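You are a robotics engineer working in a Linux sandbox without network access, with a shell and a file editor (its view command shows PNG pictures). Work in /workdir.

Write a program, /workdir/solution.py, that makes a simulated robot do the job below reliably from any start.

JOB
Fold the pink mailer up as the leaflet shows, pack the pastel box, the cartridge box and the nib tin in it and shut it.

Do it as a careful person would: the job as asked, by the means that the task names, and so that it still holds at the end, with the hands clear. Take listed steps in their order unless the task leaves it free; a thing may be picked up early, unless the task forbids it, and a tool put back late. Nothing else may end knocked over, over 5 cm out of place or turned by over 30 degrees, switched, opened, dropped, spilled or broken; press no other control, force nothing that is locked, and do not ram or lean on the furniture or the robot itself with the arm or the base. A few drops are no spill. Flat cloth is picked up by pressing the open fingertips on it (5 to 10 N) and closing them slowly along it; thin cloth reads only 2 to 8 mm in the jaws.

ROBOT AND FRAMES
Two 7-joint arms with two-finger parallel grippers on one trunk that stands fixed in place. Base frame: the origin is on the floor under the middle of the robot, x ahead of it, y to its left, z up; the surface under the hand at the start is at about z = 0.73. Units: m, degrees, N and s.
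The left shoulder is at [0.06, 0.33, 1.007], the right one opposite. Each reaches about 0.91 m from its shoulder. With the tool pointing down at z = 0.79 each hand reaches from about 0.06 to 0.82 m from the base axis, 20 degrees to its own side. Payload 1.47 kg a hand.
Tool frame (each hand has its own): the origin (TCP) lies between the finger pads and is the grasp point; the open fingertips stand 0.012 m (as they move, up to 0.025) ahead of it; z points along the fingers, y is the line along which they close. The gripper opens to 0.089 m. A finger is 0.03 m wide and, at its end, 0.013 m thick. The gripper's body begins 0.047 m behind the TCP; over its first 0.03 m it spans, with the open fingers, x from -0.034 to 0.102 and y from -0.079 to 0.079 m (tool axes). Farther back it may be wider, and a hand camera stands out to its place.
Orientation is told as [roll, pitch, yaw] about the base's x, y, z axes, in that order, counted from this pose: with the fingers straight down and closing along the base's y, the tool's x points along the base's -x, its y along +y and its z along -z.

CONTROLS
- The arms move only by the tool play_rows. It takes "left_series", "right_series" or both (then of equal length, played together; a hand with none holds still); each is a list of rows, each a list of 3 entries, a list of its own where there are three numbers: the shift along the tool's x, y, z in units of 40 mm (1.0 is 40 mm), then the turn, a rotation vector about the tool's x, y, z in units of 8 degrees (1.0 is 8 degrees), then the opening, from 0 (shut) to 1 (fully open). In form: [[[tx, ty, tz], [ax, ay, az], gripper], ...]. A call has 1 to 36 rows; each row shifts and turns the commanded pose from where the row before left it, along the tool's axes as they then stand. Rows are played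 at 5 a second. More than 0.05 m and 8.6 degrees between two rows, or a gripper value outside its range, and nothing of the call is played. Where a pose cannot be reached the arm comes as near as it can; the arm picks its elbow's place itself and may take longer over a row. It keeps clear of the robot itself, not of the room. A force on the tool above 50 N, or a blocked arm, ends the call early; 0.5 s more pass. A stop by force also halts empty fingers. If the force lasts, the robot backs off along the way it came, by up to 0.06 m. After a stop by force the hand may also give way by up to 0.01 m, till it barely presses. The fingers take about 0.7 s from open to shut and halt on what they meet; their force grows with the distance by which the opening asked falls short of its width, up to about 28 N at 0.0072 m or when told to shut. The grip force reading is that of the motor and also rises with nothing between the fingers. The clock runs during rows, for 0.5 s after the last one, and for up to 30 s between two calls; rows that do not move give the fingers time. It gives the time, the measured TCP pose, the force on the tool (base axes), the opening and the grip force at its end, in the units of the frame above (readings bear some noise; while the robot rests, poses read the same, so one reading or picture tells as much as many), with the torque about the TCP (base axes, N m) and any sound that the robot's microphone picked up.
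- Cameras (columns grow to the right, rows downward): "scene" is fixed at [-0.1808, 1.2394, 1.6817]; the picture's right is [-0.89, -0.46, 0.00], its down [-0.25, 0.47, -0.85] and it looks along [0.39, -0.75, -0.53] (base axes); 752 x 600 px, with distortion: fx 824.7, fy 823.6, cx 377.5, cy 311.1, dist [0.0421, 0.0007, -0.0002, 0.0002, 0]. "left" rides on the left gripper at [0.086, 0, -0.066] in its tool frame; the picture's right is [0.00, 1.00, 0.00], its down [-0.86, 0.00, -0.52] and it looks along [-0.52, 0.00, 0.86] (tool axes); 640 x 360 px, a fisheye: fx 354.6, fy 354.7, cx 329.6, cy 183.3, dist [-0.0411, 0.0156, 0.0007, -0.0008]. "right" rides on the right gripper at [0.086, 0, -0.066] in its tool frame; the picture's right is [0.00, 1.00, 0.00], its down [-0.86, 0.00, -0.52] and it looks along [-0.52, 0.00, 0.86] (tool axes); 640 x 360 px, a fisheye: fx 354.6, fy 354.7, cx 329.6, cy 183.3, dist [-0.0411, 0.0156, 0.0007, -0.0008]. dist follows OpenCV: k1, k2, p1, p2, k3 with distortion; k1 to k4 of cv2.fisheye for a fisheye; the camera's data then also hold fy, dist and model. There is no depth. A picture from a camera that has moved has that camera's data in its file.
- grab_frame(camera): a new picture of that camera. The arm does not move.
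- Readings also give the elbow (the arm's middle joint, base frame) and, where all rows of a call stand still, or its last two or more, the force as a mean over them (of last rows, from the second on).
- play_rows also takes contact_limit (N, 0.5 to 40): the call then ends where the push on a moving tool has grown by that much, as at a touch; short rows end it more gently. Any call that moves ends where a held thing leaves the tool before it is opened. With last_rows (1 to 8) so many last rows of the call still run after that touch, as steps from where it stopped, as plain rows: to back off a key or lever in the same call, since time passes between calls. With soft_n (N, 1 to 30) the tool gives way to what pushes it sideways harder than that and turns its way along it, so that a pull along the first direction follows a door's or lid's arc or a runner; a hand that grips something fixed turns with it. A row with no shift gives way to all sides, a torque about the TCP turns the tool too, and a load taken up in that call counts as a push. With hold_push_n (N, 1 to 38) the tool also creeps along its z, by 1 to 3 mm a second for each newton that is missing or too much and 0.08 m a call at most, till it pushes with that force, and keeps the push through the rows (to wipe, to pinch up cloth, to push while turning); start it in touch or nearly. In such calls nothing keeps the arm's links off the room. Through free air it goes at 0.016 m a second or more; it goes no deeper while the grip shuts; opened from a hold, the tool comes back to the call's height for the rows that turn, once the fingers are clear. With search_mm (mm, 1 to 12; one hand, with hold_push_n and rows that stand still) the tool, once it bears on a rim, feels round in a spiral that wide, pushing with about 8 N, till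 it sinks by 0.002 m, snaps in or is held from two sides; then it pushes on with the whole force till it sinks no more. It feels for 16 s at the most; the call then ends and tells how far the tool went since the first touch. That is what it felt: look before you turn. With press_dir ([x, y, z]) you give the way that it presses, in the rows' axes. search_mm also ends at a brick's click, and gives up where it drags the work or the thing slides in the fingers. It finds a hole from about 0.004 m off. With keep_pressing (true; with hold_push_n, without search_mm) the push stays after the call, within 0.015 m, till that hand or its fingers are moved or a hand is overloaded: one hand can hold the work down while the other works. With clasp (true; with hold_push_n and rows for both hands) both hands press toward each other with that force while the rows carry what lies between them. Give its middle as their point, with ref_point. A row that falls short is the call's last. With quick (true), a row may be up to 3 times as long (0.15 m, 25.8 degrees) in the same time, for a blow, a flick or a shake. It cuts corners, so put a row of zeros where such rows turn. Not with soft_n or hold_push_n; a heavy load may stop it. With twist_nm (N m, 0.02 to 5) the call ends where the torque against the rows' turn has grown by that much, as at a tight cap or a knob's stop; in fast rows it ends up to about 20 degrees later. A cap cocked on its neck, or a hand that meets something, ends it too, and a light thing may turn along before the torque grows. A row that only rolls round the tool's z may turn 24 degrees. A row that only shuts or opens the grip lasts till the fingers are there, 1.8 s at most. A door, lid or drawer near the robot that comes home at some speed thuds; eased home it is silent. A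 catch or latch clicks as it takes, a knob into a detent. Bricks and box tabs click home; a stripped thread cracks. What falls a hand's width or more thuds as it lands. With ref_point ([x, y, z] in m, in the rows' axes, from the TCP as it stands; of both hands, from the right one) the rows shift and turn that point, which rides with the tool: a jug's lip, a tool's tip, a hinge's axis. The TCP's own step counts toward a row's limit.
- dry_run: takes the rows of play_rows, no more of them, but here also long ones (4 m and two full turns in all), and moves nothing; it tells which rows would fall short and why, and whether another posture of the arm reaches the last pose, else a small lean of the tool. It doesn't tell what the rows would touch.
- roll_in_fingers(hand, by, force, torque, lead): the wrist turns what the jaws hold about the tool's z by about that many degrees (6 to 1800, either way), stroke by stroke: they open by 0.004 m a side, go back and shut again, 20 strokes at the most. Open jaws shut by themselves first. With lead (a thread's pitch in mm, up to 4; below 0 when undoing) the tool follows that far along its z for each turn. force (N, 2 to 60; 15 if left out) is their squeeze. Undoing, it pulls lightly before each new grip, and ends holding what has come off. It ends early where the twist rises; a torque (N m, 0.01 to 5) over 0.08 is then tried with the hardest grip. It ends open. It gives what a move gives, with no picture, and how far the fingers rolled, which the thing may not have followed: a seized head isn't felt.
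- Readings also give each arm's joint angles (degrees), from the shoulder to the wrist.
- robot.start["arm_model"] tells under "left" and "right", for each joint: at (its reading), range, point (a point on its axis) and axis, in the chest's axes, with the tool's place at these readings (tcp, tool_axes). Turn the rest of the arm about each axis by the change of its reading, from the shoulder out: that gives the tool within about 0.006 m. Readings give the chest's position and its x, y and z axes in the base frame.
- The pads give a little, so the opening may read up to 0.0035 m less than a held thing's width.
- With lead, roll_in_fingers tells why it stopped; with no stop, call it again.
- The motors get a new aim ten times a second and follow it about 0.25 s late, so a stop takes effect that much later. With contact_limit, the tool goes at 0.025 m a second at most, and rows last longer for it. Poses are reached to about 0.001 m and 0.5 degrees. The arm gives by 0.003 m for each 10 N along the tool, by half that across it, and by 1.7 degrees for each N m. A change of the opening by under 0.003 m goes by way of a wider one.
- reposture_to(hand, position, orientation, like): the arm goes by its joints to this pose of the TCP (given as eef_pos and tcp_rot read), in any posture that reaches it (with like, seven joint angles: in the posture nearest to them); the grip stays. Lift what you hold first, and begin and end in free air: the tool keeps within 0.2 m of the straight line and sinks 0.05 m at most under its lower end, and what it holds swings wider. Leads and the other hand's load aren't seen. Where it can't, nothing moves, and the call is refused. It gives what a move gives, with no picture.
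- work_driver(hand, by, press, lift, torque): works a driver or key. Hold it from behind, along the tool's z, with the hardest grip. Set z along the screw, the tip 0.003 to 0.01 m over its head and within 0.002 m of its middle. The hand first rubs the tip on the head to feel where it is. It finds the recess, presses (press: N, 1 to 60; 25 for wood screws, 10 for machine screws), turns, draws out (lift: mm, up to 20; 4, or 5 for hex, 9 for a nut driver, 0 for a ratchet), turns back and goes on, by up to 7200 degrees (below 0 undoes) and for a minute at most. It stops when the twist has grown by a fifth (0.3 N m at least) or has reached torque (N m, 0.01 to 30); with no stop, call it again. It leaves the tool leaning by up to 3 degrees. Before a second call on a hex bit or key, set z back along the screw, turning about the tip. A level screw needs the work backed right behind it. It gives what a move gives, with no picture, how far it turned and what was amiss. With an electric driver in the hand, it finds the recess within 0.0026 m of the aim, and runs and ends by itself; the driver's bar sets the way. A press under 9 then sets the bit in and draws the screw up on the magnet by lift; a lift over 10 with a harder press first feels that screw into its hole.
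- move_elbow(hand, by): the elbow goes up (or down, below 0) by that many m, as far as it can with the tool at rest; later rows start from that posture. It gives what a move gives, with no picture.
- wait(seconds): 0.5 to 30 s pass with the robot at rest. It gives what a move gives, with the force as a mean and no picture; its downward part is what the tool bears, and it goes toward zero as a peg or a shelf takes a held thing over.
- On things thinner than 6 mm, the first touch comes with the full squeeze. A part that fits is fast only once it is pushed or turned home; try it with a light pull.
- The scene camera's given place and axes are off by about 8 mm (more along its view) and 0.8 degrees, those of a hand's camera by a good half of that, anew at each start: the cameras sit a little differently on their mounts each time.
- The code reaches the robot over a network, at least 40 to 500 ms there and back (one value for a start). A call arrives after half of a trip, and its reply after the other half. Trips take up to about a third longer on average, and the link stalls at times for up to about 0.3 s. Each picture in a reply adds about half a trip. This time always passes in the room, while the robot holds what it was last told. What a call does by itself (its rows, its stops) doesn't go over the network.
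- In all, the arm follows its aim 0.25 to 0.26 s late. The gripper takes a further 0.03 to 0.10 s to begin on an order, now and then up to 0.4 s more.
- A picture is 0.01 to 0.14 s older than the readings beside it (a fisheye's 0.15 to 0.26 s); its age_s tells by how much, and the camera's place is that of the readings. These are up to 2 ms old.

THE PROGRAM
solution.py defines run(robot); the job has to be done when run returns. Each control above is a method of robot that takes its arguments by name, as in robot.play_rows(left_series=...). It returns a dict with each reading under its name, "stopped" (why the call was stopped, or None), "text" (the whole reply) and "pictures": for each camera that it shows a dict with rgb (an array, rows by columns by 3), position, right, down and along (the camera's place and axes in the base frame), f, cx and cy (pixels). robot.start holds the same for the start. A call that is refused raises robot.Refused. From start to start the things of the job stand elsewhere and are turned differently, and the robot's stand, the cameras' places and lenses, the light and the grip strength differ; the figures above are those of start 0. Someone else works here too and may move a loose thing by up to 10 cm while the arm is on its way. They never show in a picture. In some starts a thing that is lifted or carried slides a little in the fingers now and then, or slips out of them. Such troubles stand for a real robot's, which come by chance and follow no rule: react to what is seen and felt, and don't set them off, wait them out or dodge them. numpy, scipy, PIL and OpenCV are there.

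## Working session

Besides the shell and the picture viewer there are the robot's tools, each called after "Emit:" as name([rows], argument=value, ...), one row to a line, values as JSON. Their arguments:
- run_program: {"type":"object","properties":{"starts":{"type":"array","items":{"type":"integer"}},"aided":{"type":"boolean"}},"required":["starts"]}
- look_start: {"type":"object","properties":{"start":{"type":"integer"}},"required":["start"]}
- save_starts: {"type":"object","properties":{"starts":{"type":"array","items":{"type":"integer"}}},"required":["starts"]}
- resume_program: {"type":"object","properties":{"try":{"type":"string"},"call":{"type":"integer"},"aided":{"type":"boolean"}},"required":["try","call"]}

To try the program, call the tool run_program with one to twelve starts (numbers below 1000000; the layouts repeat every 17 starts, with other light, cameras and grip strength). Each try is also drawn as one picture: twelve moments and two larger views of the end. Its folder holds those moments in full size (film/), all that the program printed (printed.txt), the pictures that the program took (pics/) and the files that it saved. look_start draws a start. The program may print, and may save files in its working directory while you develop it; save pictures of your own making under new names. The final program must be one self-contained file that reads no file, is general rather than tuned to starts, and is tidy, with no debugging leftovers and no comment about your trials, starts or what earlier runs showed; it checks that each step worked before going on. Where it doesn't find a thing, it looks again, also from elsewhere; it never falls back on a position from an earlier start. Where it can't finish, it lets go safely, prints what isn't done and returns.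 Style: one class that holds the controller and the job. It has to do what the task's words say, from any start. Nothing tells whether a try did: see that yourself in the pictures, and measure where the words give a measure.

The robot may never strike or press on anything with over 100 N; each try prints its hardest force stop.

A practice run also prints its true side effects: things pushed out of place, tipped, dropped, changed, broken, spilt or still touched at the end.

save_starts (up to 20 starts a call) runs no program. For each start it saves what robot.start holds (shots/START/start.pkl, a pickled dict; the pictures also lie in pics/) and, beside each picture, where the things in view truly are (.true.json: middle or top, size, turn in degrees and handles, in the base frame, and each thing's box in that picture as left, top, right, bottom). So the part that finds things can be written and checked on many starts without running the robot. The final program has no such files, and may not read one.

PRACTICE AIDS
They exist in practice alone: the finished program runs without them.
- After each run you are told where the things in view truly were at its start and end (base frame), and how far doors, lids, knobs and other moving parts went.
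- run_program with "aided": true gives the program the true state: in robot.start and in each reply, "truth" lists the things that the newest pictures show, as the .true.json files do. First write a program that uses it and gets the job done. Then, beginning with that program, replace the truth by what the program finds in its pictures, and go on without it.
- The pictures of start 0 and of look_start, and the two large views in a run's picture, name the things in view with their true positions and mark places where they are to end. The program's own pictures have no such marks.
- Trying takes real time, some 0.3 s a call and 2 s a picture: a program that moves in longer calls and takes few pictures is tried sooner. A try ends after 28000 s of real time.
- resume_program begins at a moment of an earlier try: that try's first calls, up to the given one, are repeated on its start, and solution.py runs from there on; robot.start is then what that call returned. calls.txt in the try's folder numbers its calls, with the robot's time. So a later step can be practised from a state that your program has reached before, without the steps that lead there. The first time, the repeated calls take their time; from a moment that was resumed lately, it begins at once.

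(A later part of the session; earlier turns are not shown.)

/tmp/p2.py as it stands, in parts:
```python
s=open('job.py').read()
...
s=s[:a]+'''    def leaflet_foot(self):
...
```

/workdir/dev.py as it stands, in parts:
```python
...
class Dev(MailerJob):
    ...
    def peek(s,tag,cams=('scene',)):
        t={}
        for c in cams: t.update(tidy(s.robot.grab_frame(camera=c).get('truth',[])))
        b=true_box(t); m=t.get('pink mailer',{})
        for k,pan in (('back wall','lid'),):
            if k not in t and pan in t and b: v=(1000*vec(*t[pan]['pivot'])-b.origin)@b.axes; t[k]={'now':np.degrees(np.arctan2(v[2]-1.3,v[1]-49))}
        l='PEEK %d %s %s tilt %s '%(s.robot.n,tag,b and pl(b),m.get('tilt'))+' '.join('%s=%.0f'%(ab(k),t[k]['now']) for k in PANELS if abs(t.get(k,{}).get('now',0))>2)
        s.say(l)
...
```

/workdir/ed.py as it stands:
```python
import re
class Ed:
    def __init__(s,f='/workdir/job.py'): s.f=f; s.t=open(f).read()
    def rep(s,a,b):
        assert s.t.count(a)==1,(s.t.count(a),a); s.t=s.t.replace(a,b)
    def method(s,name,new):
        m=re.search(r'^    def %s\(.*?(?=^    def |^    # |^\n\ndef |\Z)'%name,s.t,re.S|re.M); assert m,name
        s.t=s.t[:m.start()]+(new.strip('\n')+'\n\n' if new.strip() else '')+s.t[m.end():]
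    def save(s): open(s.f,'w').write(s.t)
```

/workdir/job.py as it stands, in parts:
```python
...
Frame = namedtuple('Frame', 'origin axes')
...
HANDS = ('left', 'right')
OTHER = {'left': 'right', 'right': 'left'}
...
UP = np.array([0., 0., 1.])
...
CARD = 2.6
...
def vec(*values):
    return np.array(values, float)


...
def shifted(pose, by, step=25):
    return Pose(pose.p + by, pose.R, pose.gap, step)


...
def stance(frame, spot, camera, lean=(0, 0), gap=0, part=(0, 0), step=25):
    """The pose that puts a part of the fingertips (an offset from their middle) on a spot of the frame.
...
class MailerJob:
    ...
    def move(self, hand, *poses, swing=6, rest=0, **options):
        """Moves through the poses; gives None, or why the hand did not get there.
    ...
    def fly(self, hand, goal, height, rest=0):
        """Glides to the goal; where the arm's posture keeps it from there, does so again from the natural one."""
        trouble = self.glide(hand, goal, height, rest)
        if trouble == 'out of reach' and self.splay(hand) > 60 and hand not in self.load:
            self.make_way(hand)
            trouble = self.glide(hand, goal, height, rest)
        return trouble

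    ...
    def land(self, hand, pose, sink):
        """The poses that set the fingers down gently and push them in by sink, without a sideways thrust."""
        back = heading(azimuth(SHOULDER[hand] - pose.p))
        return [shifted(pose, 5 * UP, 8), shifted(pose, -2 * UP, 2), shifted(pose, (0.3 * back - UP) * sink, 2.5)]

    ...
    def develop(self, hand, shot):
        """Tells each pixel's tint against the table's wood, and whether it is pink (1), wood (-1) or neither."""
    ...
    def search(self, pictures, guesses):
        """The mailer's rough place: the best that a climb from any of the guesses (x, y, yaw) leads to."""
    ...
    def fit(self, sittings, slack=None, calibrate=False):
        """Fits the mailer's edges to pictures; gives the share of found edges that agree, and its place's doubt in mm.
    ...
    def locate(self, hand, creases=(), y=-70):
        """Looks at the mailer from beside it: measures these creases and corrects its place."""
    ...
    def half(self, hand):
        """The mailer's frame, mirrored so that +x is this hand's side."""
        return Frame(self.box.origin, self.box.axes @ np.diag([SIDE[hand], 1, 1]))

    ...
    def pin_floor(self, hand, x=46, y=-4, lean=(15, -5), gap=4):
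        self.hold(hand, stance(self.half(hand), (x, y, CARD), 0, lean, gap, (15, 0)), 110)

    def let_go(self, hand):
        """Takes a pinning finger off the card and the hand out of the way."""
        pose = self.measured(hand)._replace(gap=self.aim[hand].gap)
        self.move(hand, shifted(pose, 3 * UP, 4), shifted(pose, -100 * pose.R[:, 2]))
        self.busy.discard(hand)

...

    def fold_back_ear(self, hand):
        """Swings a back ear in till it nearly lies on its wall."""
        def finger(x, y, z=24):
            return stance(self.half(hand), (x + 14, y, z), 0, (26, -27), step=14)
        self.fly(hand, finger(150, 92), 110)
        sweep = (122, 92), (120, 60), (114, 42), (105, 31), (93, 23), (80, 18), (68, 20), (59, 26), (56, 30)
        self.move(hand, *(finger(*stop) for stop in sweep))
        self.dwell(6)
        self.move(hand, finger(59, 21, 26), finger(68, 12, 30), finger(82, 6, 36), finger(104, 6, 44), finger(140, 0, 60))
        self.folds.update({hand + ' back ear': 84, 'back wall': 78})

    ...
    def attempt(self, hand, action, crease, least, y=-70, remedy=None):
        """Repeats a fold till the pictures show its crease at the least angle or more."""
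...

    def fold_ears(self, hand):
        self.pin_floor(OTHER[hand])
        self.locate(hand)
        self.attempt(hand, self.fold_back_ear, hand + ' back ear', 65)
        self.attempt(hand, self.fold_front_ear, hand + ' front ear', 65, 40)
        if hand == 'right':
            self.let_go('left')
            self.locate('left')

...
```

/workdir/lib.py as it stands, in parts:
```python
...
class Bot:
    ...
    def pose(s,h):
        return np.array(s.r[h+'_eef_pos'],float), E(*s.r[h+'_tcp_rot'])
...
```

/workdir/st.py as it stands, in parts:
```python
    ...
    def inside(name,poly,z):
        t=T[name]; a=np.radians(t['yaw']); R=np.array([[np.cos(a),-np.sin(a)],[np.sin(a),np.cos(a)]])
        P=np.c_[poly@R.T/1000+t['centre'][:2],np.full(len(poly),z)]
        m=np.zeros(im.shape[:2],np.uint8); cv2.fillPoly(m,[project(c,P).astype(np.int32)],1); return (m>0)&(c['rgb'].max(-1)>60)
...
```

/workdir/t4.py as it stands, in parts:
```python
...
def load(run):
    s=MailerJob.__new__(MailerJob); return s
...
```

```bash
cd /workdir && for d in runs/159_* runs/160_*; do echo -n "$(basename $d): "; grep "SEE" $d/log.txt | grep -E "fold_back|fold_ears" | head -12 | sed -E 's/.*(fold_[a-z]+):[0-9]+ .*fw=([-0-9]+).*/\1 \2/' | sed 's/fold_back/B/;s/fold_ears/E/' | tr '\n' ' '; echo -n " | "; grep -c "slide_box" $d/log.txt | tr '\n' ' '; grep "fold_front_ear" $d/log.txt | grep -E "tip=\[ ?-?6[0-9]" | sed -E 's/.*F=(\[[^]]*\]) gap=([0-9.]+).*/\1 \2/' | tr '\n' ' '; echo; done
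```

```text
159_start302: B 90 B 92 B 95 E 96 E 83 E 81 E 77 E 76 E 76 E 81  | 4 [ 1.6 -2.9  0. ] 11.9 [-1.6 -2.4  0.6] 11.9 
159_start303: B 81 B 81 B 73 E 74 E 73 E 81 E 74 E 74 E 73 E 80  | 4 [ 0.5 -1.3 -0.7] 11.8 [-1.1 -1.2 -0.6] 11.7 
159_start304: B 90 B 90 B 96 E 85 E 86 E 80 E 76 E 76 E 76 E 79  | 4 [ 2.1 -1.9  0.3] 11.3 [-3.2 -0.2 -0.3] 12.0 
159_start305: B 90 B 95 B 89 B 93 E 89 E 91 E 80 E 76 E 90 E 99 E 80  | 8 [ 2.2 -2.6 -0.2] 11.6 [-1.7 -2.  -0.8] 11.6 
159_start306: B 92 B 92 B 91 B 95 E 75 E 74 E 81 E 79 E 75 E 73 E 81  | 8 [ 1.7 -1.2 -0.7] 11.6 [-2.  -2.1 -1. ] 11.7 
159_start307: B 91 B 91 B 90 E 76 E 88 E 81 E 78 E 77 E 80 E 80  | 0 [ 1.8 -2.  -0.4] 11.5 [-1.6 -2.2 -1.4] 11.5 
159_start308:  | 0 
159_start309: B 90 B 91 B 89 E 87 E 88 E 80 E 73 E 73 E 75 E 82  | 4 [-2.  -1.1  0.6] 11.8 [-1.9 -2.1 -0.6] 11.7 
159_start310: B 92 B 90 B 91 E 87 E 87 E 83 E 77 E 76 E 90 E 83  | 0 [ 0.8 -2.5 -1.4] 11.2 [-0.8 -2.6 -0.1] 11.5 
159_start311: B 74 B 74 B 83 E 74 E 94 E 83 E 74 E 76 E 76 E 82  | 0 [ 2.1 -2.2 -0.5] 12.0 [-0.8 -0.5 -0.7] 11.6 
159_start312: B 91 B 93 B 74 E 92 E 88 E 82 E 75 E 76 E 77 E 83  | 4 [ 1.5 -2.5 -1. ] 11.9 [-2.6 -1.8 -0.1] 9.4 
159_start313: B 93 B 91 B 91 B 94 E 97 E 98 E 81 E 77 E 76 E 90 E 83  | 8 [ 2.5 -2.5 -0.1] 10.7 [-2.3 -1.7 -0.6] 11.7 
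160_start314: B 92 B 92 B 97 B 93 E 74 E 74 E 81 E 75 E 74 E 76 E 81  | 6 [ 3.  -1.   0.6] 11.8 [-2.2 -2.2 -0. ] 11.1 
160_start315: B 92 B 93 B 89 E 99 E 97 E 81 E 77 E 77 E 77 E 81  | 3 [ 1.6 -1.2 -0.4] 10.7 [-1.6 -1.9 -0.4] 12.2 
160_start316: B 91 B 89 B 91 B 91 B 96 E 72 E 92 E 83 E 77 E 77 E 77 E 81  | 3 [ 1.2 -1.  -0.6] 11.8 [-1.8 -2.5 -1.1] 12.0 
160_start317: B 92 B 90 B 92 E 76 E 99 E 82 E 77 E 77 E 77 E 82  | 0 [ 2.1 -2.  -0. ] 10.6 [-2.  -2.2  0.1] 10.6 
160_start318: B 90 B 90 B 92 E 84 E 76 E 82 E 76 E 76 E 74 E 81  | 3 [ 1.1 -2.  -0.6] 11.6 [-1.2 -1.9 -0.2] 11.8 
160_start319: B 93 B 89 B 96 E 87 E 97 E 81 E 82 E 75 E 77 E 81  | 3 [ 1.7 -1.7 -1.2] 11.4 [-1.8 -0.8 -1. ] 11.4 
160_start320: B 91 B 91 B 93 E 81 E 73 E 82 E 76 E 77 E 77 E 81  | 3 [ 1.3 -1.8 -1.3] 11.5 [-2.5 -2.4 -0. ] 11.2 
160_start321: B 92 B 93 B 97 E 75 E 93 E 81 E 74 E 76 E 75 E 79  | 3 [ 2.  -2.2  0.3] 11.8 [-1.7 -0.9  0.1] 11.9 
160_start322: B 96 B 95 B 91 B 91 E 95 E 74 E 82 E 74 E 74 E 76 E 81  | 6 [ 1.1 -1.1 -0.4] 11.2 [-1.4 -1.8 -0.3] 11.7 
160_start323: B 90 B 92 B 96 B 92 E 90 E 74 E 81 E 75 E 76 E 74 E 81  | 6 [ 1.4 -2.  -0.6] 11.7 [-1.3 -0.1 -0.5] 11.8 
160_start324: B 89 B 89 B 90 B 97 B 90 E 83 E 88 E 80 E 76 E 76 E 74 E 81  | 3 [ 1.9 -2.  -0.9] 11.6 [-2.3 -0.4 -0.2] 11.7 
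160_start325:  | 0 
```

```bash
cd /workdir && python - <<'E'
from PIL import Image, ImageDraw
import glob,re
im=Image.new('RGB',(1920,1440))
k=0
for d in sorted(glob.glob('runs/161_start3*')):
    calls=open(d+'/calls.txt').read().split('\n')
    # third wait = back ear dwell; find picture index by counting grab_frames
    n=0;w=0;idx=None
    for l in calls:
        if 'grab_frame' in l: n+=1
        if ' wait' in l:
            w+=1
            if w==3: idx=n;break
    fs=[f for f in sorted(glob.glob(d+'/pics/*.png')) if not f.split('/')[-1].startswith('000')]
    f=fs[idx-1]
    a=Image.open(f).convert('RGB');ImageDraw.Draw(a).text((5,5),f[5:],fill='yellow');im.paste(a,((k%3)*640,(k//3)*360));k+=1
im.save('m.png')
E
```

```text
(no output)
```

View /workdir/m.png

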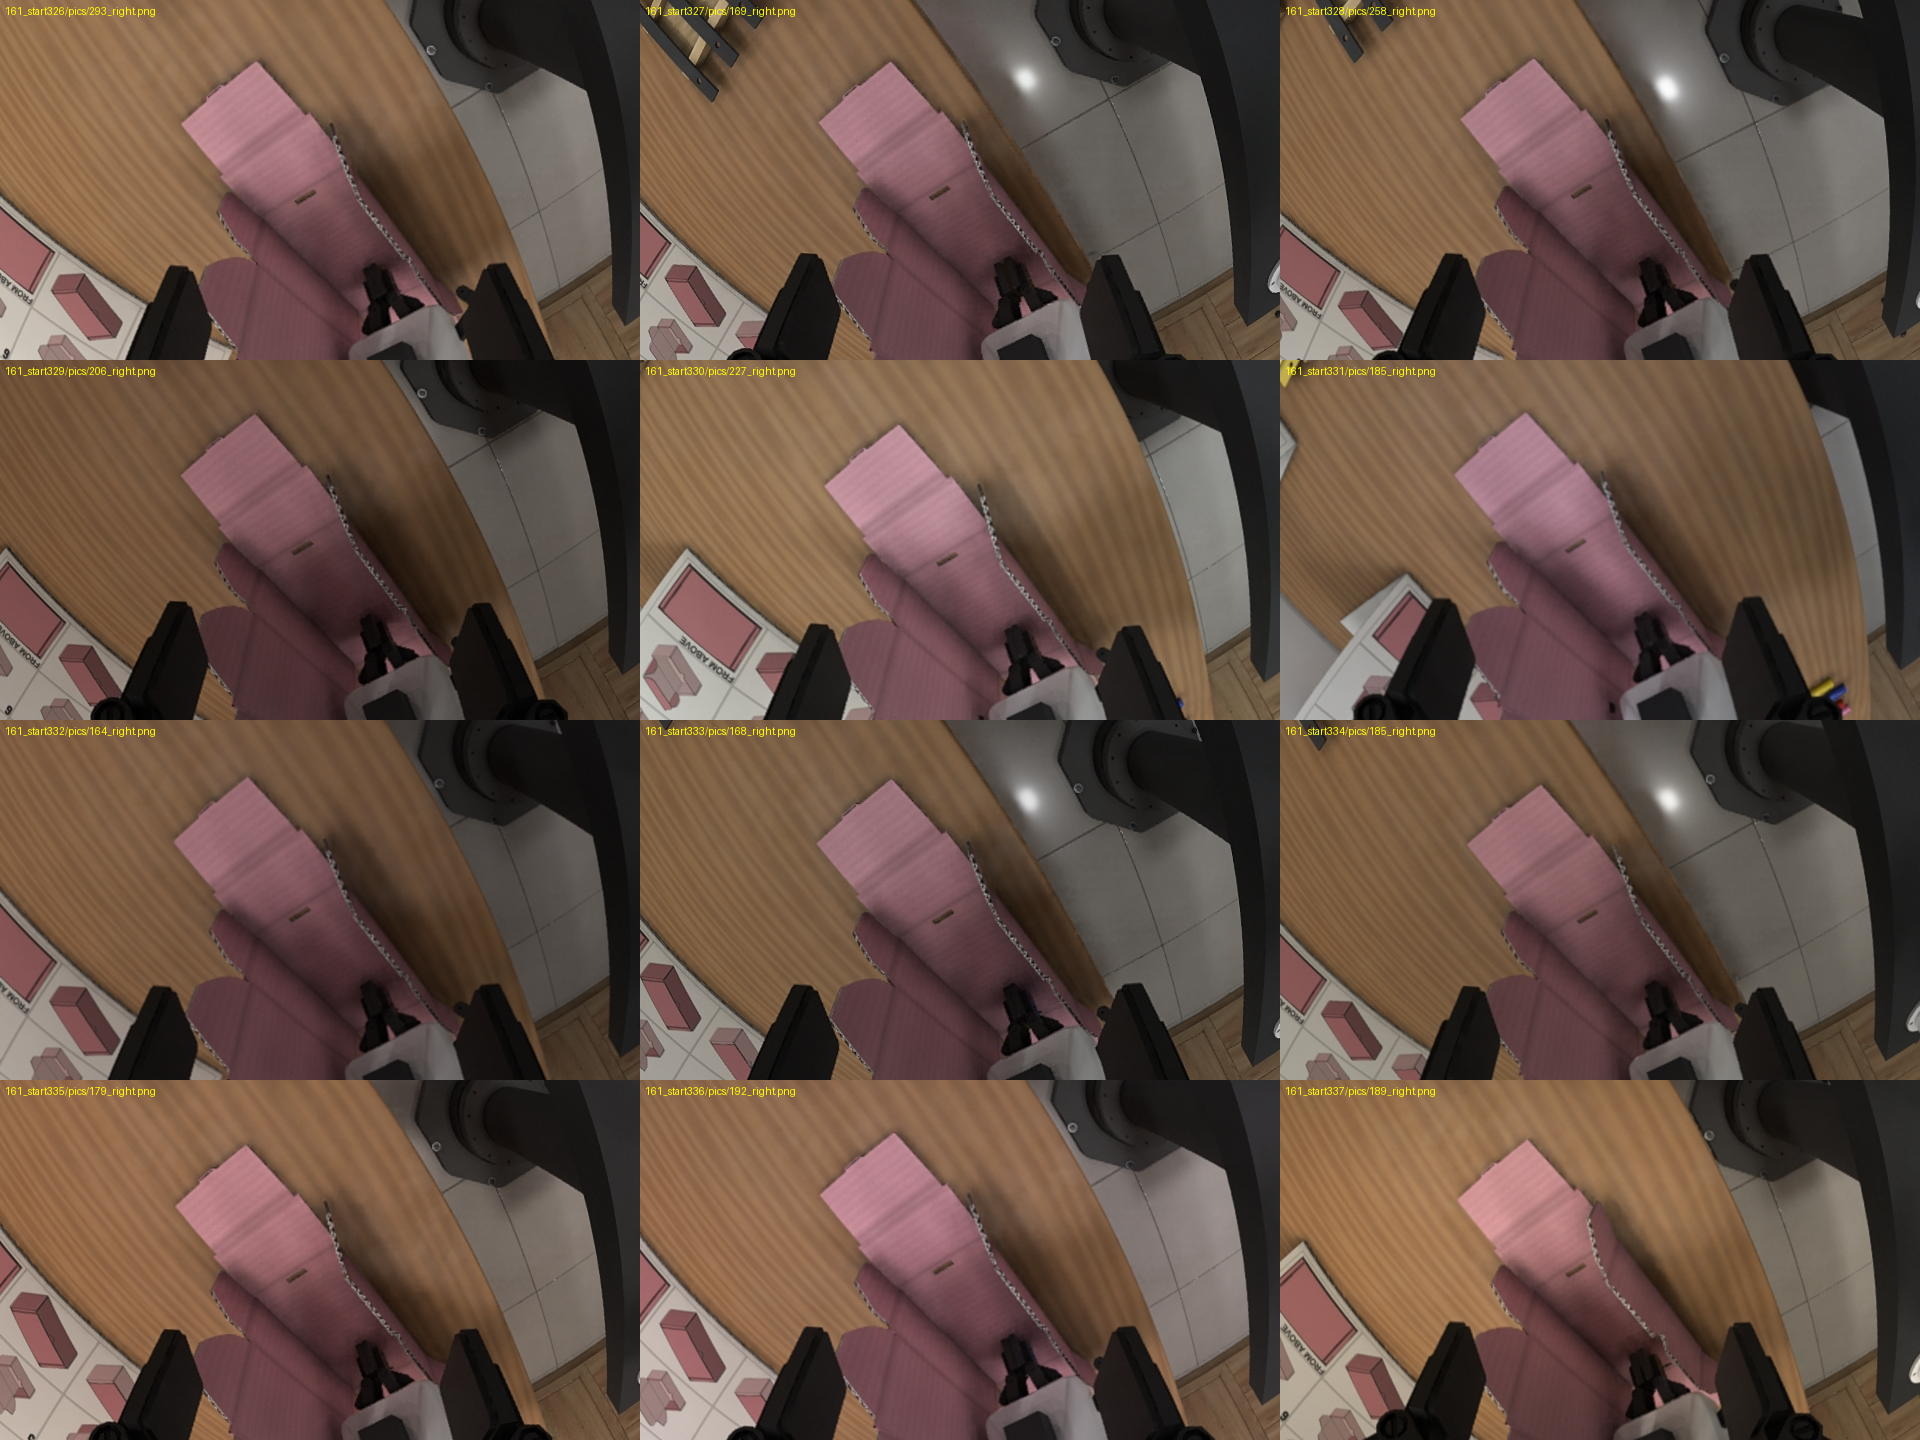

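```bash
cd /workdir; grep -h "^!" runs/160_start3{16,22}/log.txt | grep -iv click | cut -c1-250 | head; cat runs/161_start337/pics/201_right.json | head -c 900; echo; sed -n 281,297p job.py; ls t*.py | tr '\n' ' '
```

```text
!  100 left let_go:1045<fold_front:1350 stopped in row 7 (left hand): the held thing left the tool; the commanded pose is now the measured one
!  117 right pinch_ear:1070<fold_back:1358 stopped in row 19 (left hand): the force on the tool passed its limit at 50 N (the readings are from after the stop); the commanded pose is now the measured one
!  172 left let_go:1045<fold_ears:1381 stopped in row 6 (left hand): the held thing left the tool; the commanded pose is now the measured one
!  230 right let_go:1045<fold_side:1392 stopped in row 5 (right hand): the held thing left the tool; the commanded pose is now the measured one
!  261 left let_go:1045<fold_side:1392 stopped in row 6 (left hand): the held thing left the tool; the commanded pose is now the measured one
!  359 right let_go:1045<shut:1452 stopped in row 6 (right hand): the held thing left the tool; the commanded pose is now the measured one
!  383 left let_go:1045<shut:1457 stopped in row 6 (left hand): the held thing left the tool; the commanded pose is now the measured one
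!  65 right let_go:1045<free_blank:904 stopped in row 11 (right hand): the held thing left the tool; the commanded pose is now the measured one
!  113 left glide:402<fly:406 heard: thud stopped in row 18 (left hand): the held thing left the tool; the commanded pose is now the measured one
!  154 right push_blank:1010<place_blank:927 stopped in row 4 (right hand): the force on the tool passed its limit at 50 N (the readings are from after the stop); the commanded pose is now the measured one
{"position": [0.5534, -0.2964, 1.004], "right": [-0.9294, -0.3693, -0.0016], "down": [-0.3162, 0.7935, 0.5198], "along": [-0.1907, 0.4837, -0.8543], "f": 354.6, "cx": 329.6, "cy": 183.3, "fy": 354.7, "dist": [-0.0411, 0.0156, 0.0007, -0.0008], "model": "fisheye", "age_s": 0.221}
    def __init__(self, robot):
        self.robot = robot
        self.reply = robot.start
        self.aim = {hand: self.measured(hand) for hand in HANDS}
        self.table = Frame(vec(0, 0, 730), np.eye(3))
        self.wood = {}
        self.mount = {hand: np.zeros(6) for hand in HANDS}
        self.box = None
        self.folds = {}
        self.things = {}
        self.parked = set()
        self.busy = set()
        self.load = {}
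        self.clicks = 0

    # Controller

t0.py t1.py t10.py t11.py t12.py t13.py t14.py t15.py t16.py t17.py t18.py t19.py t2.py t20.py t21.py t22.py t23.py t24.py t25.py t3.py t4.py t5.py t6.py t7.py t8.py t9.py 
```

```bash
cd /workdir && cat > t26.py <<'E'
import json,glob,sys
from PIL import Image
from job import *
class R: pass
def shot(f):
    d=json.load(open(f[:-4]+'.json')); d['rgb']=np.array(Image.open(f).convert('RGB')); return d
def mk(d):
    j=MailerJob.__new__(MailerJob); j.table=Frame(vec(0,0,730),np.eye(3)); j.wood={}; j.mount={h:np.zeros(6) for h in HANDS}
    for h in HANDS: j.develop(h,shot(f'{d}/pics/000_{h}.png'))
    return j
for d in sorted(glob.glob('runs/161_start3*')):
    calls=open(d+'/calls.txt').read().split('\n'); n=w=0
    for l in calls:
        if 'grab_frame' in l: n+=1
        if ' wait' in l:
            w+=1
            if w==3: break
    fs=[f for f in sorted(glob.glob(d+'/pics/*.png')) if not f.split('/')[-1].startswith('000')]
    j=mk(d); out=[]
    for f,ears in ((fs[n-2],(-6,-18)),(fs[n+1],(84,90))):
        h='left' if 'left' in f else 'right'; p=j.develop(h,shot(f))
        j.folds={'front wall':90,'back wall':85,'lid':0,'right back ear':ears[0],'right front ear':ears[1],'left back ear':-18,'left front ear':-18}
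        c=p.camera.origin
        g=j.search([p],[(c[0]+dx,c[1]+(200 if h=='right' else -200),-90) for dx in (-60,0,60)])
        q=j.fit([(g,[p])],{k:8 for k in j.folds})
        out.append('%s fw=%.0f rfe=%.0f q=%.2f/%.1f'%(f[-13:],j.folds['front wall'],j.folds['right front ear'],*q))
    print(d,*out,sep='  |  ')
E
python t26.py
```

```text
runs/161_start326  |  /287_left.png fw=89 rfe=-12 q=0.64/0.3  |  307_right.png fw=79 rfe=93 q=0.75/0.3
runs/161_start327  |  /163_left.png fw=88 rfe=-13 q=0.62/0.3  |  184_right.png fw=82 rfe=89 q=0.89/0.3
runs/161_start328  |  /250_left.png fw=100 rfe=-16 q=0.70/0.3  |  272_right.png fw=84 rfe=92 q=0.96/0.3
runs/161_start329  |  /198_left.png fw=85 rfe=-13 q=0.53/0.4  |  222_right.png fw=83 rfe=89 q=0.88/0.3
runs/161_start330  |  221_right.png fw=72 rfe=-2 q=0.78/0.3  |  242_right.png fw=76 rfe=92 q=0.54/0.5
runs/161_start331  |  178_right.png fw=90 rfe=-17 q=0.93/0.2  |  199_right.png fw=82 rfe=91 q=0.91/0.3
runs/161_start332  |  /157_left.png fw=90 rfe=-13 q=0.85/0.3  |  177_right.png fw=77 rfe=92 q=0.64/0.6
runs/161_start333  |  /162_left.png fw=99 rfe=-15 q=0.93/0.3  |  181_right.png fw=79 rfe=92 q=0.60/0.3
runs/161_start334  |  /178_left.png fw=88 rfe=-15 q=0.73/0.3  |  197_right.png fw=82 rfe=92 q=0.88/0.3
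runs/161_start335  |  /171_left.png fw=90 rfe=-20 q=0.79/0.4  |  191_right.png fw=84 rfe=90 q=0.85/0.3
runs/161_start336  |  /185_left.png fw=96 rfe=-16 q=0.97/0.2  |  204_right.png fw=81 rfe=94 q=0.93/0.3
runs/161_start337  |  /182_left.png fw=88 rfe=-14 q=0.92/0.3  |  201_right.png fw=105 rfe=94 q=0.81/0.3
```

```bash
cd /workdir && sed -n 366,440p job.py && python - <<'E'
from ed import Ed
e=Ed()
e.rep('''    def hold(self, hand, pose, height, push=28):
        """Pins the card to the table with the shut fingers."""
        self.fly(hand, shifted(pose, -100 * pose.R[:, 2]), height)
        self.busy.add(hand)
        self.move(hand, shifted(pose, -20 * pose.R[:, 2], 20), *self.land(hand, pose, 5), rest=1)
''','''    def hold(self, hand, pose, height, push=28, aside=0):
        """Pins the card to the table with the shut fingers, which come down so far aside of their spot."""
        self.fly(hand, shifted(pose, aside - 100 * pose.R[:, 2]), height)
        self.busy.add(hand)
        self.move(hand, shifted(pose, aside - 20 * pose.R[:, 2], 20), shifted(pose, aside + 8 * UP, 8),
                  *self.land(hand, pose, 5), rest=1)
''')
e.rep('''        self.hold(hand, stance(self.half(hand), (x, y, CARD), 0, lean, gap, (15, 0)), 110)
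''','''        """Pins the floor; the hand slides forward into place, so that its knuckle meets the front wall from inside."""
        self.hold(hand, stance(self.half(hand), (x, y, CARD), 0, lean, gap, (15, 0)), 110, aside=12 * self.box.axes[:, 1])
''')
e.rep('''            if share > 0.7 and doubt < 2.5:
                self.folds = {**known''','''            if share > 0.7 and doubt < 2.5:
                if self.folds.get('front wall', 0) > 95:
                    # The wall hides its ear against the floor, but a folded ear would not let it lean in.
                    self.folds[hand + ' front ear'] = 0
                self.folds = {**known''')
e.rep('''    def fold_ears(self, hand):
        self.pin_floor(OTHER[hand])
        self.locate(hand)
        self.attempt(hand, self.fold_back_ear, hand + ' back ear', 65)
        self.attempt(hand, self.fold_front_ear, hand + ' front ear', 65, 40)
''','''    def steady_floor(self, hand):
        """Has the other hand pin the floor afresh for this one."""
        if OTHER[hand] in self.busy:
            self.let_go(OTHER[hand])
        self.pin_floor(OTHER[hand])
        self.locate(hand)

    def fold_ears(self, hand):
        self.steady_floor(hand)
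        self.attempt(hand, self.fold_back_ear, hand + ' back ear', 65)
        self.attempt(hand, self.fold_front_ear, hand + ' front ear', 65, 40, self.steady_floor)
''')
e.save()
E
grep -n "self.hold(" job.py; sed -n 1470,1505p job.py
cat > t27.py <<'E'
from dev import *
class Provoke(Dev):
    done=False
    def hold(s,hand,pose,height,push=28,aside=0):
        if s.stage==3 and not s.done:
            s.done=True; aside=-aside*(1.0 if s.site.imag>-100 else 0.6)
        super().hold(hand,pose,height,push,aside); s.peek('pinned',('scene',))
E
printf "import sys\nsys.path.insert(0, '/workdir')\nfrom t27 import Provoke\n\n\ndef run(robot):\n    Provoke(robot).go(5)\n" > solution.py; grep -n "self.site =" job.py
```

```text
    def home(self, hand, pose):
        """Goes to a pose in free air by the joints, in the arm's natural posture."""
        outward = azimuth(pose.p - SHOULDER[hand])
        like = [SIDE[hand] * outward, 10, 0, 120, 0, 50, -SIDE[hand] * wrap(azimuth(pose.R[:, 0]) - outward)]
        angles = Rotation.from_matrix(pose.R @ TOOL_DOWN).as_euler('xyz', degrees=True)
        pose = pose._replace(gap=self.aim[hand].gap)
        with suppress(self.robot.Refused):
            self.reply = self.robot.reposture_to(hand=hand, position=(pose.p / 1000).tolist(),
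                                                 orientation=angles.tolist(), like=like)
            self.aim[hand] = pose
            if not self.reply['stopped'] and np.linalg.norm(self.measured(hand).p - pose.p) < 10:
                return
            self.slacken(*HANDS)
        self.move(hand, pose)

    def upright(self, hand, pose, height):
        axis = np.cross(pose.R[:, 2], -UP)
        R = turn(axis / max(np.linalg.norm(axis), 1e-9), np.degrees(np.arccos(min(1, -pose.R[2, 2])))) @ pose.R
        spot = tip(pose)
        spot[2] = max(spot[2], self.table.origin[2] + height)
        reach = (spot - SHOULDER[hand]) * (1, 1, 0)
        spot -= reach * max(0, 1 - (700 - max(0, spot[2] - 830) / 3) / np.linalg.norm(reach))
        return Pose(spot + UP * ahead(pose.gap), R, pose.gap, 50)

    def glide(self, hand, goal, height, rest=0):
        """Rises to the height, turns the way that the wrist allows, crosses over and eases down to the goal."""
        a, b = self.upright(hand, self.aim[hand], height), self.upright(hand, goal, height)
        out_a, out_b = azimuth(a.p - SHOULDER[hand]), azimuth(b.p - SHOULDER[hand])
        twist = -SIDE[hand] * self.reply[hand + '_joint angles'][6]
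        twist += wrap(azimuth(a.R[:, 0]) - out_a - twist)
        spin = wrap(azimuth(b.R[:, 0]) - out_b) - twist + wrap(out_b - out_a)
        rows = int(max(1, np.ceil(abs(spin) / 22), np.ceil(np.linalg.norm(b.p - a.p) / 50)))
        across = [Pose(a.p + (b.p - a.p) * k / rows, turn(UP, spin * k / rows) @ a.R, goal.gap, 50)
                  for k in range(1, rows + 1)]
        drop = tip(b)[2] - tip(goal)[2]
        down = [shifted(goal, UP * rise, 45) for rise in (drop, 70, 40, 20, 7, 0) if rise <= drop + 1e-6]
        return self.move(hand, a, a, *across, *down, swing=22.5, rest=rest, quick=True)

    def fly(self, hand, goal, height, rest=0):
        """Glides to the goal; where the arm's posture keeps it from there, does so again from the natural one."""
        trouble = self.glide(hand, goal, height, rest)
        if trouble == 'out of reach' and self.splay(hand) > 60 and hand not in self.load:
            self.make_way(hand)
            trouble = self.glide(hand, goal, height, rest)
        return trouble

    def splay(self, hand):
        """How far upper arm or forearm have rolled from the natural posture; far from it, joints run out of range."""
        joints = self.reply[hand + '_joint angles']
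        return max(abs(joints[2]), 0.55 * abs(joints[4]))

    def make_way(self, hand):
        """Takes an idle hand far to its own side, where the arm also has room to swing back into its natural posture."""
        rest = stance(self.table, (400, -430 * SIDE[hand], 280), -90 * SIDE[hand], gap=OPEN)
        if hand not in self.busy:
            if np.linalg.norm(self.aim[hand].p - rest.p) > 20:
                self.glide(hand, rest, 280)
            if self.splay(hand) > 24:
                self.home(hand, rest)

    def limber(self, hand, limit=45):
        if self.splay(hand) > limit:
            self.make_way(hand)

    def trim(self, hand, pose):
        """Stands truly at a pose in free air; gives the offset of the aim that this takes."""
        offset = np.zeros(3)
        for _ in range(3):
            self.move(hand, shifted(pose, offset, pose.step), rest=1)
            miss = pose.p - self.measured(hand).p
            if np.linalg.norm(miss) < 1.2:
                break
            offset += np.clip(miss, -5, 5)
        return offset

866:        self.hold(hand, stance(self.table, (spot.real, spot.imag, CARD), azimuth(-back), slant * back, 4, 15 * back), 110)
1048:        self.hold(hand, stance(self.half(hand), (x, y, CARD), 0, lean, gap, (15, 0)), 110, aside=12 * self.box.axes[:, 1])
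1280:        self.hold(hand, stance(self.half(hand), (88.5, 0, 57.5), 0, (20, 0), 56, (-9, 0)), 190, 26)
1371:        self.hold('left', stance(self.half('left'), (172, 0, CARD), 0, (12, 0)), 110)
            down = self.shut_lid(hand)
            self.let_go(OTHER[hand])
            self.locate(OTHER[hand], ['lid'])
            if self.folds['lid'] > 60:
                break
        require(down and self.folds['lid'] > 80, 'the lid would not shut')

    def steps(self):
        return [('laying the blank out', self.prepare), ('the front wall', self.fold_front), ('the back wall', self.fold_back),
                ('the right ears', self.fold_ears, 'right'), ('the left ears', self.fold_ears, 'left'),
                ('the left wall', self.fold_side, 'left'), ('the right wall', self.fold_side, 'right'),
                ('the tuck flap and wings', self.fold_lid_flaps), ('packing', self.pack), ('shutting the lid', self.shut)]

    def withdraw(self):
        """Sets down what is held, opens the fingers and draws both hands back."""
        for hand in HANDS:
            if self.load.pop(hand, None):
                self.move(hand, shifted(self.aim[hand], -140 * UP, 5), contact_limit=5)
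            pose = self.measured(hand)
            pose = pose._replace(gap=min(OPEN, pose.gap + 14))
            if tip(pose)[2] < self.table.origin[2] + 200:
                self.move(hand, pose, pose, shifted(pose, -100 * pose.R[:, 2], 15))

    def work(self):
        steps = self.steps()
        for number, (_, step, *arguments) in enumerate(steps):
            try:
                step(*arguments)
            except (RuntimeError, self.robot.Refused) as trouble:
                self.withdraw()
                print(f'Stopped: {trouble}. Not done: {", ".join(step[0] for step in steps[number:])}.')
                return
        print('The mailer is folded, packed and shut.')


def run(robot):
```

```bash
cd /workdir && grep -n "self.site\b" job.py | head -3; sed -i 's/s.site.imag/s.bench.imag/' t27.py; sed -n '/def choose_site/,/def place_blank/p' job.py
```

```text
715:        apart = np.minimum(abs(MAP - self.site), abs(MAP - self.bench)) - 295
918:        self.site, self.bench = complex(near + BALANCE.imag, y), complex(far, y)
949:        return np.hypot(abs(middle - self.site), 200 * np.angle(np.exp(1j * (yaw + np.pi / 2))))
    def choose_site(self):
        """The front wall is to overhang the table's edge; the side flaps need finger room there and farther in."""
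        self.room = distances(self.blocked)
        near, far = self.edge + 80, max(480, self.edge + 80)
        rim = -1j * along_outline(OUTLINE, 16)
        swept = np.concatenate([near + rim] + [x + rim[rim.real < 105] for x in np.linspace(near, far, 4)])
        y = max(range(-260, 160, 4), key=lambda y: min(46, self.clearance(swept + 1j * y).min()) - 0.02 * abs(y + 25))
        self.site, self.bench = complex(near + BALANCE.imag, y), complex(far, y)

    def place_blank(self):
```

Emit:
run_program(starts=[337,332,327], aided=true)

```text
start 337: the program ran to its end; ended at 463 s after 193 calls; force stops 0; side effects: post box is still touched; picture: runs/162_start337/film.png
truly, at the start (base frame, m): pink mailer middle [0.468, -0.264, 0.731], turned -63.0 degrees; pastel box middle [0.477, 0.057, 0.739], turned -98.0 degrees; pink mailer inside top [0.471, -0.262, 0.733], turned -63.0 degrees; cartridge box middle [0.57, -0.007, 0.738], turned 43.0 degrees; nib tin middle [0.672, -0.023, 0.738], turned -162.0 degrees; yellow art marker cap middle [0.428, 0.186, 0.74], turned 102.0 degrees; pink mailer front wall middle [0.4, -0.298, 0.731], turned to 0.0 degrees (shut 90.0, open 0.0); pink mailer left front ear middle [0.353, -0.203, 0.731], turned to -0.0 degrees (shut 90.0, open 0.0); pink mailer left outer wall middle [0.415, -0.16, 0.731], turned to -0.0 degrees (shut 90.0, open 0.0); pink mailer left inner wall middle [0.388, -0.106, 0.731], turned to -0.0 degrees (shut 90.0, open 0.0); blue art marker cap middle [0.407, 0.236, 0.74], turned 102.0 degrees; teal art marker cap middle [0.52, 0.189, 0.74], turned 82.0 degrees; pink mailer left wall top middle [0.401, -0.133, 0.731], turned to -0.0 degrees (shut 90.0, open 0.0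); pink mailer right front ear middle [0.449, -0.392, 0.731], turned to -0.0 degrees (shut 90.0, open 0.0); pink mailer back wall middle [0.536, -0.229, 0.731], turned to -0.0 degrees (shut 90.0, open 0.0); pink mailer left back ear middle [0.487, -0.135, 0.731], turned to 0.0 degrees (shut 90.0, open 0.0)
truly, at the end (base frame, m): pink mailer middle [0.474, -0.055, 0.731], turned -81.0 degrees; pastel box middle [0.63, 0.279, 0.739], turned 90.0 degrees; pink mailer inside top [0.478, -0.055, 0.733], turned -81.0 degrees; cartridge box middle [0.618, 0.194, 0.738], turned -90.0 degrees; nib tin middle [0.699, 0.123, 0.738], turned 90.0 degrees; pink mailer right front ear middle [0.457, -0.144, 0.759], turned to 90.0 degrees (shut 90.0, open 0.0); pink mailer front wall middle [0.423, -0.064, 0.759], turned to 84.4 degrees (shut 90.0, open 0.0); pink mailer right back ear middle [0.52, -0.135, 0.761], turned to 87.1 degrees (shut 90.0, open 0.0); pink mailer back wall middle [0.528, -0.047, 0.759], turned to 79.1 degrees (shut 90.0, open 0.0); pink mailer right outer wall middle [0.492, -0.17, 0.732], turned to 0.3 degrees (shut 90.0, open 0.0); pink mailer lid middle [0.541, -0.045, 0.832], turned to 0.8 degrees (shut 90.0, open 0.0); pink mailer right wall top middle [0.497, -0.201, 0.732], turned to -0.0 degrees (shut 90.0, open 0.0); pink mailer left lid wing middle [0.526, 0.051, 0.832], turned to 0.3 degrees (shut 90.0, open 0.0); pink mailer right lid wing middle [0.556, -0.141, 0.832], turned to 0.3 degrees (shut 90.0, open 0.0); pink mailer left front ear middle [0.431, 0.024, 0.759], turned to 90.1 degrees (shut 90.0, open 0.0); pink mailer left back ear middle [0.493, 0.036, 0.761], turned to 83.6 degrees (shut 90.0, open 0.0)
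truly, parts that move: pink mailer front wall turns from 90 (shut) to 0 (open) degrees: 0 at the start, -0.1 to 148.5 on the way, 84.4 at the end; pink mailer left front ear turns from 90 (shut) to 0 (open) degrees: -0 at the start, -35.8 to 170.5 on the way, 90.1 at the end; pink mailer left outer wall turns from 90 (shut) to 0 (open) degrees: -0 at the start, -11.6 to 0.5 on the way, 0.1 at the end; pink mailer left inner wall turns from 90 (shut) to 0 (open) degrees: -0 at the start, -0 to 5.6 on the way, 0.2 at the end; pink mailer left wall top turns from 90 (shut) to 0 (open) degrees: -0 at the start, -0.3 to 3.1 on the way, -0.2 at the end; pink mailer right front ear turns from 90 (shut) to 0 (open) degrees: -0 at the start, -35.8 to 169.1 on the way, 90 at the end; pink mailer back wall turns from 90 (shut) to 0 (open) degrees: -0 at the start, -0 to 88.2 on the way, 79.1 at the end; pink mailer left back ear turns from 90 (shut) to 0 (open) degrees: 0 at the start, -38.4 to 143.1 on the way, 83.6 at the end
DONE 5

start 332: the program ran to its end; ended at 615 s after 228 calls; force stops 0; side effects: none; picture: runs/162_start332/film.png
truly, at the start (base frame, m): pink mailer middle [0.509, -0.264, 0.731], turned -62.0 degrees; pastel box middle [0.487, 0.055, 0.739], turned -98.0 degrees; pink mailer inside top [0.513, -0.262, 0.733], turned -62.0 degrees; cartridge box middle [0.724, 0.031, 0.738], turned -136.0 degrees; nib tin middle [0.567, 0.03, 0.738], turned -178.0 degrees; pink mailer left front ear middle [0.393, -0.206, 0.731], turned to -0.0 degrees (shut 90.0, open 0.0); pink mailer left outer wall middle [0.455, -0.162, 0.731], turned to -0.0 degrees (shut 90.0, open 0.0); pink mailer front wall middle [0.442, -0.3, 0.731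], turned to 0.0 degrees (shut 90.0, open 0.0); pink mailer left wall top middle [0.44, -0.135, 0.731], turned to -0.0 degrees (shut 90.0, open 0.0); yellow art marker cap middle [0.428, 0.136, 0.74], turned 102.0 degrees; pink mailer left inner wall middle [0.426, -0.108, 0.731], turned to -0.0 degrees (shut 90.0, open 0.0); blue art marker cap middle [0.407, 0.186, 0.74], turned 102.0 degrees; pink mailer left back ear middle [0.526, -0.135, 0.731], turned to 0.0 degrees (shut 90.0, open 0.0); teal art marker cap middle [0.52, 0.139, 0.74], turned 82.0 degrees; pink mailer back wall middle [0.577, -0.228, 0.731], turned to -0.0 degrees (shut 90.0, open 0.0); red art marker cap middle [0.417, 0.247, 0.74], turned 87.0 degrees
truly, at the end (base frame, m): pink mailer middle [0.504, -0.122, 0.731], turned -78.0 degrees; pastel box middle [0.63, 0.262, 0.739], turned 90.0 degrees; pink mailer inside top [0.508, -0.121, 0.733], turned -78.0 degrees; cartridge box middle [0.682, 0.093, 0.738], turned 90.0 degrees; nib tin middle [0.634, 0.173, 0.738], turned 90.0 degrees; pink mailer right lid wing middle [0.592, -0.203, 0.832], turned to 0.3 degrees (shut 90.0, open 0.0); pink mailer right front ear middle [0.486, -0.212, 0.762], turned to 91.8 degrees (shut 90.0, open 0.0); pink mailer right back ear middle [0.555, -0.2, 0.761], turned to 85.3 degrees (shut 90.0, open 0.0); pink mailer lid middle [0.572, -0.108, 0.832], turned to 0.7 degrees (shut 90.0, open 0.0); pink mailer front wall middle [0.449, -0.134, 0.758], turned to 74.6 degrees (shut 90.0, open 0.0); pink mailer tuck flap middle [0.586, -0.105, 0.902], turned to -0.0 degrees (shut 90.0, open 0.0); pink mailer right outer wall middle [0.528, -0.236, 0.732], turned to 0.1 degrees (shut 90.0, open 0.0); pink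 mailer back wall middle [0.557, -0.111, 0.759], turned to 77.8 degrees (shut 90.0, open 0.0); pink mailer right wall top middle [0.534, -0.266, 0.732], turned to 0.3 degrees (shut 90.0, open 0.0); pink mailer right inner wall middle [0.54, -0.295, 0.732], turned to -0.0 degrees (shut 90.0, open 0.0); pink mailer left lid wing middle [0.552, -0.013, 0.832], turned to 0.2 degrees (shut 90.0, open 0.0)
truly, parts that move: pink mailer left front ear turns from 90 (shut) to 0 (open) degrees: -0 at the start, -26.5 to -0 on the way, -12.1 at the end; pink mailer left outer wall turns from 90 (shut) to 0 (open) degrees: -0 at the start, -10.8 to 0.2 on the way, 0.1 at the end; pink mailer front wall turns from 90 (shut) to 0 (open) degrees: 0 at the start, 0 to 145.7 on the way, 74.6 at the end; pink mailer left wall top turns from 90 (shut) to 0 (open) degrees: -0 at the start, -0.3 to 2.9 on the way, -0.2 at the end; pink mailer left inner wall turns from 90 (shut) to 0 (open) degrees: -0 at the start, -0 to 5.2 on the way, 0.1 at the end; pink mailer left back ear turns from 90 (shut) to 0 (open) degrees: 0 at the start, -37.7 to 0.3 on the way, -19 at the end; pink mailer back wall turns from 90 (shut) to 0 (open) degrees: -0 at the start, -0 to 88.2 on the way, 77.8 at the end; pink mailer right front ear turns from 90 (shut) to 0 (open) degrees: -0 at the start, -26.5 to 172 on the way, 91.8 at the end
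FAILED the left ears RuntimeError('the left back ear would not stay folded')

start 327: the program ran to its end; ended at 514 s after 189 calls; force stops 0; side effects: post box is still touched; picture: runs/162_start327/film.png
truly, at the start (base frame, m): pink mailer middle [0.539, -0.137, 0.731], turned -76.0 degrees; pastel box middle [0.48, 0.156, 0.739], turned 63.0 degrees; pink mailer inside top [0.543, -0.136, 0.733], turned -76.0 degrees; cartridge box middle [0.624, 0.083, 0.738], turned -16.0 degrees; nib tin middle [0.734, 0.051, 0.738], turned -31.0 degrees; yellow art marker cap middle [0.478, 0.236, 0.74], turned 102.0 degrees; pink mailer front wall middle [0.465, -0.156, 0.731], turned to 0.0 degrees (shut 90.0, open 0.0); blue art marker cap middle [0.457, 0.286, 0.74], turned 102.0 degrees; pink mailer right front ear middle [0.491, -0.258, 0.731], turned to -0.0 degrees (shut 90.0, open 0.0); pink mailer left front ear middle [0.441, -0.052, 0.731], turned to -0.0 degrees (shut 90.0, open 0.0); teal art marker cap middle [0.57, 0.239, 0.74], turned 82.0 degrees; red art marker cap middle [0.467, 0.347, 0.74], turned 87.0 degrees; pink mailer right outer wall middle [0.566, -0.25, 0.731], turned to -0.0 degrees (shut 90.0, open 0.0); pink mailer left outer wall middle [0.511, -0.025, 0.731], turned to -0.0 degrees (shut 90.0, open 0.0); pink mailer left inner wall middle [0.497, 0.034, 0.731], turned to -0.0 degrees (shut 90.0, open 0.0); orange art marker cap middle [0.586, 0.291, 0.74], turned 89.0 degrees
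truly, at the end (base frame, m): pink mailer middle [0.467, -0.01, 0.731], turned -77.0 degrees; pastel box middle [0.686, 0.368, 0.739], turned 90.0 degrees; pink mailer inside top [0.471, -0.009, 0.733], turned -77.0 degrees; cartridge box middle [0.686, 0.279, 0.738], turned -90.0 degrees; nib tin middle [0.718, 0.183, 0.738], turned -90.0 degrees; pink mailer right front ear middle [0.455, -0.1, 0.76], turned to 89.3 degrees (shut 90.0, open 0.0); pink mailer front wall middle [0.416, -0.021, 0.758], turned to 82.7 degrees (shut 90.0, open 0.0); pink mailer right back ear middle [0.518, -0.087, 0.761], turned to 85.5 degrees (shut 90.0, open 0.0); pink mailer back wall middle [0.52, 0.002, 0.759], turned to 79.1 degrees (shut 90.0, open 0.0); pink mailer right outer wall middle [0.492, -0.123, 0.732], turned to 0.4 degrees (shut 90.0, open 0.0); pink mailer right wall top middle [0.499, -0.153, 0.732], turned to 0.4 degrees (shut 90.0, open 0.0); pink mailer lid middle [0.533, 0.005, 0.832], turned to 0.3 degrees (shut 90.0, open 0.0); pink mailer right lid wing middle [0.554, -0.09, 0.832], turned to 0.3 degrees (shut 90.0, open 0.0); pink mailer left lid wing middle [0.512, 0.099, 0.832], turned to 0.3 degrees (shut 90.0, open 0.0); pink mailer left front ear middle [0.418, 0.065, 0.76], turned to 92.3 degrees (shut 90.0, open 0.0); pink mailer left back ear middle [0.48, 0.082, 0.761], turned to 84.0 degrees (shut 90.0, open 0.0)
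truly, parts that move: pink mailer front wall turns from 90 (shut) to 0 (open) degrees: 0 at the start, -0.1 to 148.3 on the way, 82.7 at the end; pink mailer right front ear turns from 90 (shut) to 0 (open) degrees: -0 at the start, -34.7 to 168.1 on the way, 89.3 at the end; pink mailer left front ear turns from 90 (shut) to 0 (open) degrees: -0 at the start, -34.7 to 172 on the way, 92.3 at the end; pink mailer right outer wall turns from 90 (shut) to 0 (open) degrees: -0 at the start, -0 to 3.4 on the way, 0.4 at the end; pink mailer left outer wall turns from 90 (shut) to 0 (open) degrees: -0 at the start, -13.1 to 0.2 on the way, 0.1 at the end; pink mailer left inner wall turns from 90 (shut) to 0 (open) degrees: -0 at the start, -0 to 6.2 on the way, 0.1 at the end; pink mailer right wall top turns from 90 (shut) to 0 (open) degrees: -0 at the start, -0 to 0.5 on the way, 0.4 at the end; pink mailer left wall top turns from 90 (shut) to 0 (open) degrees: -0 at the start, -0.2 to 3.6 on the way, -0.1 at the end
DONE 5
```

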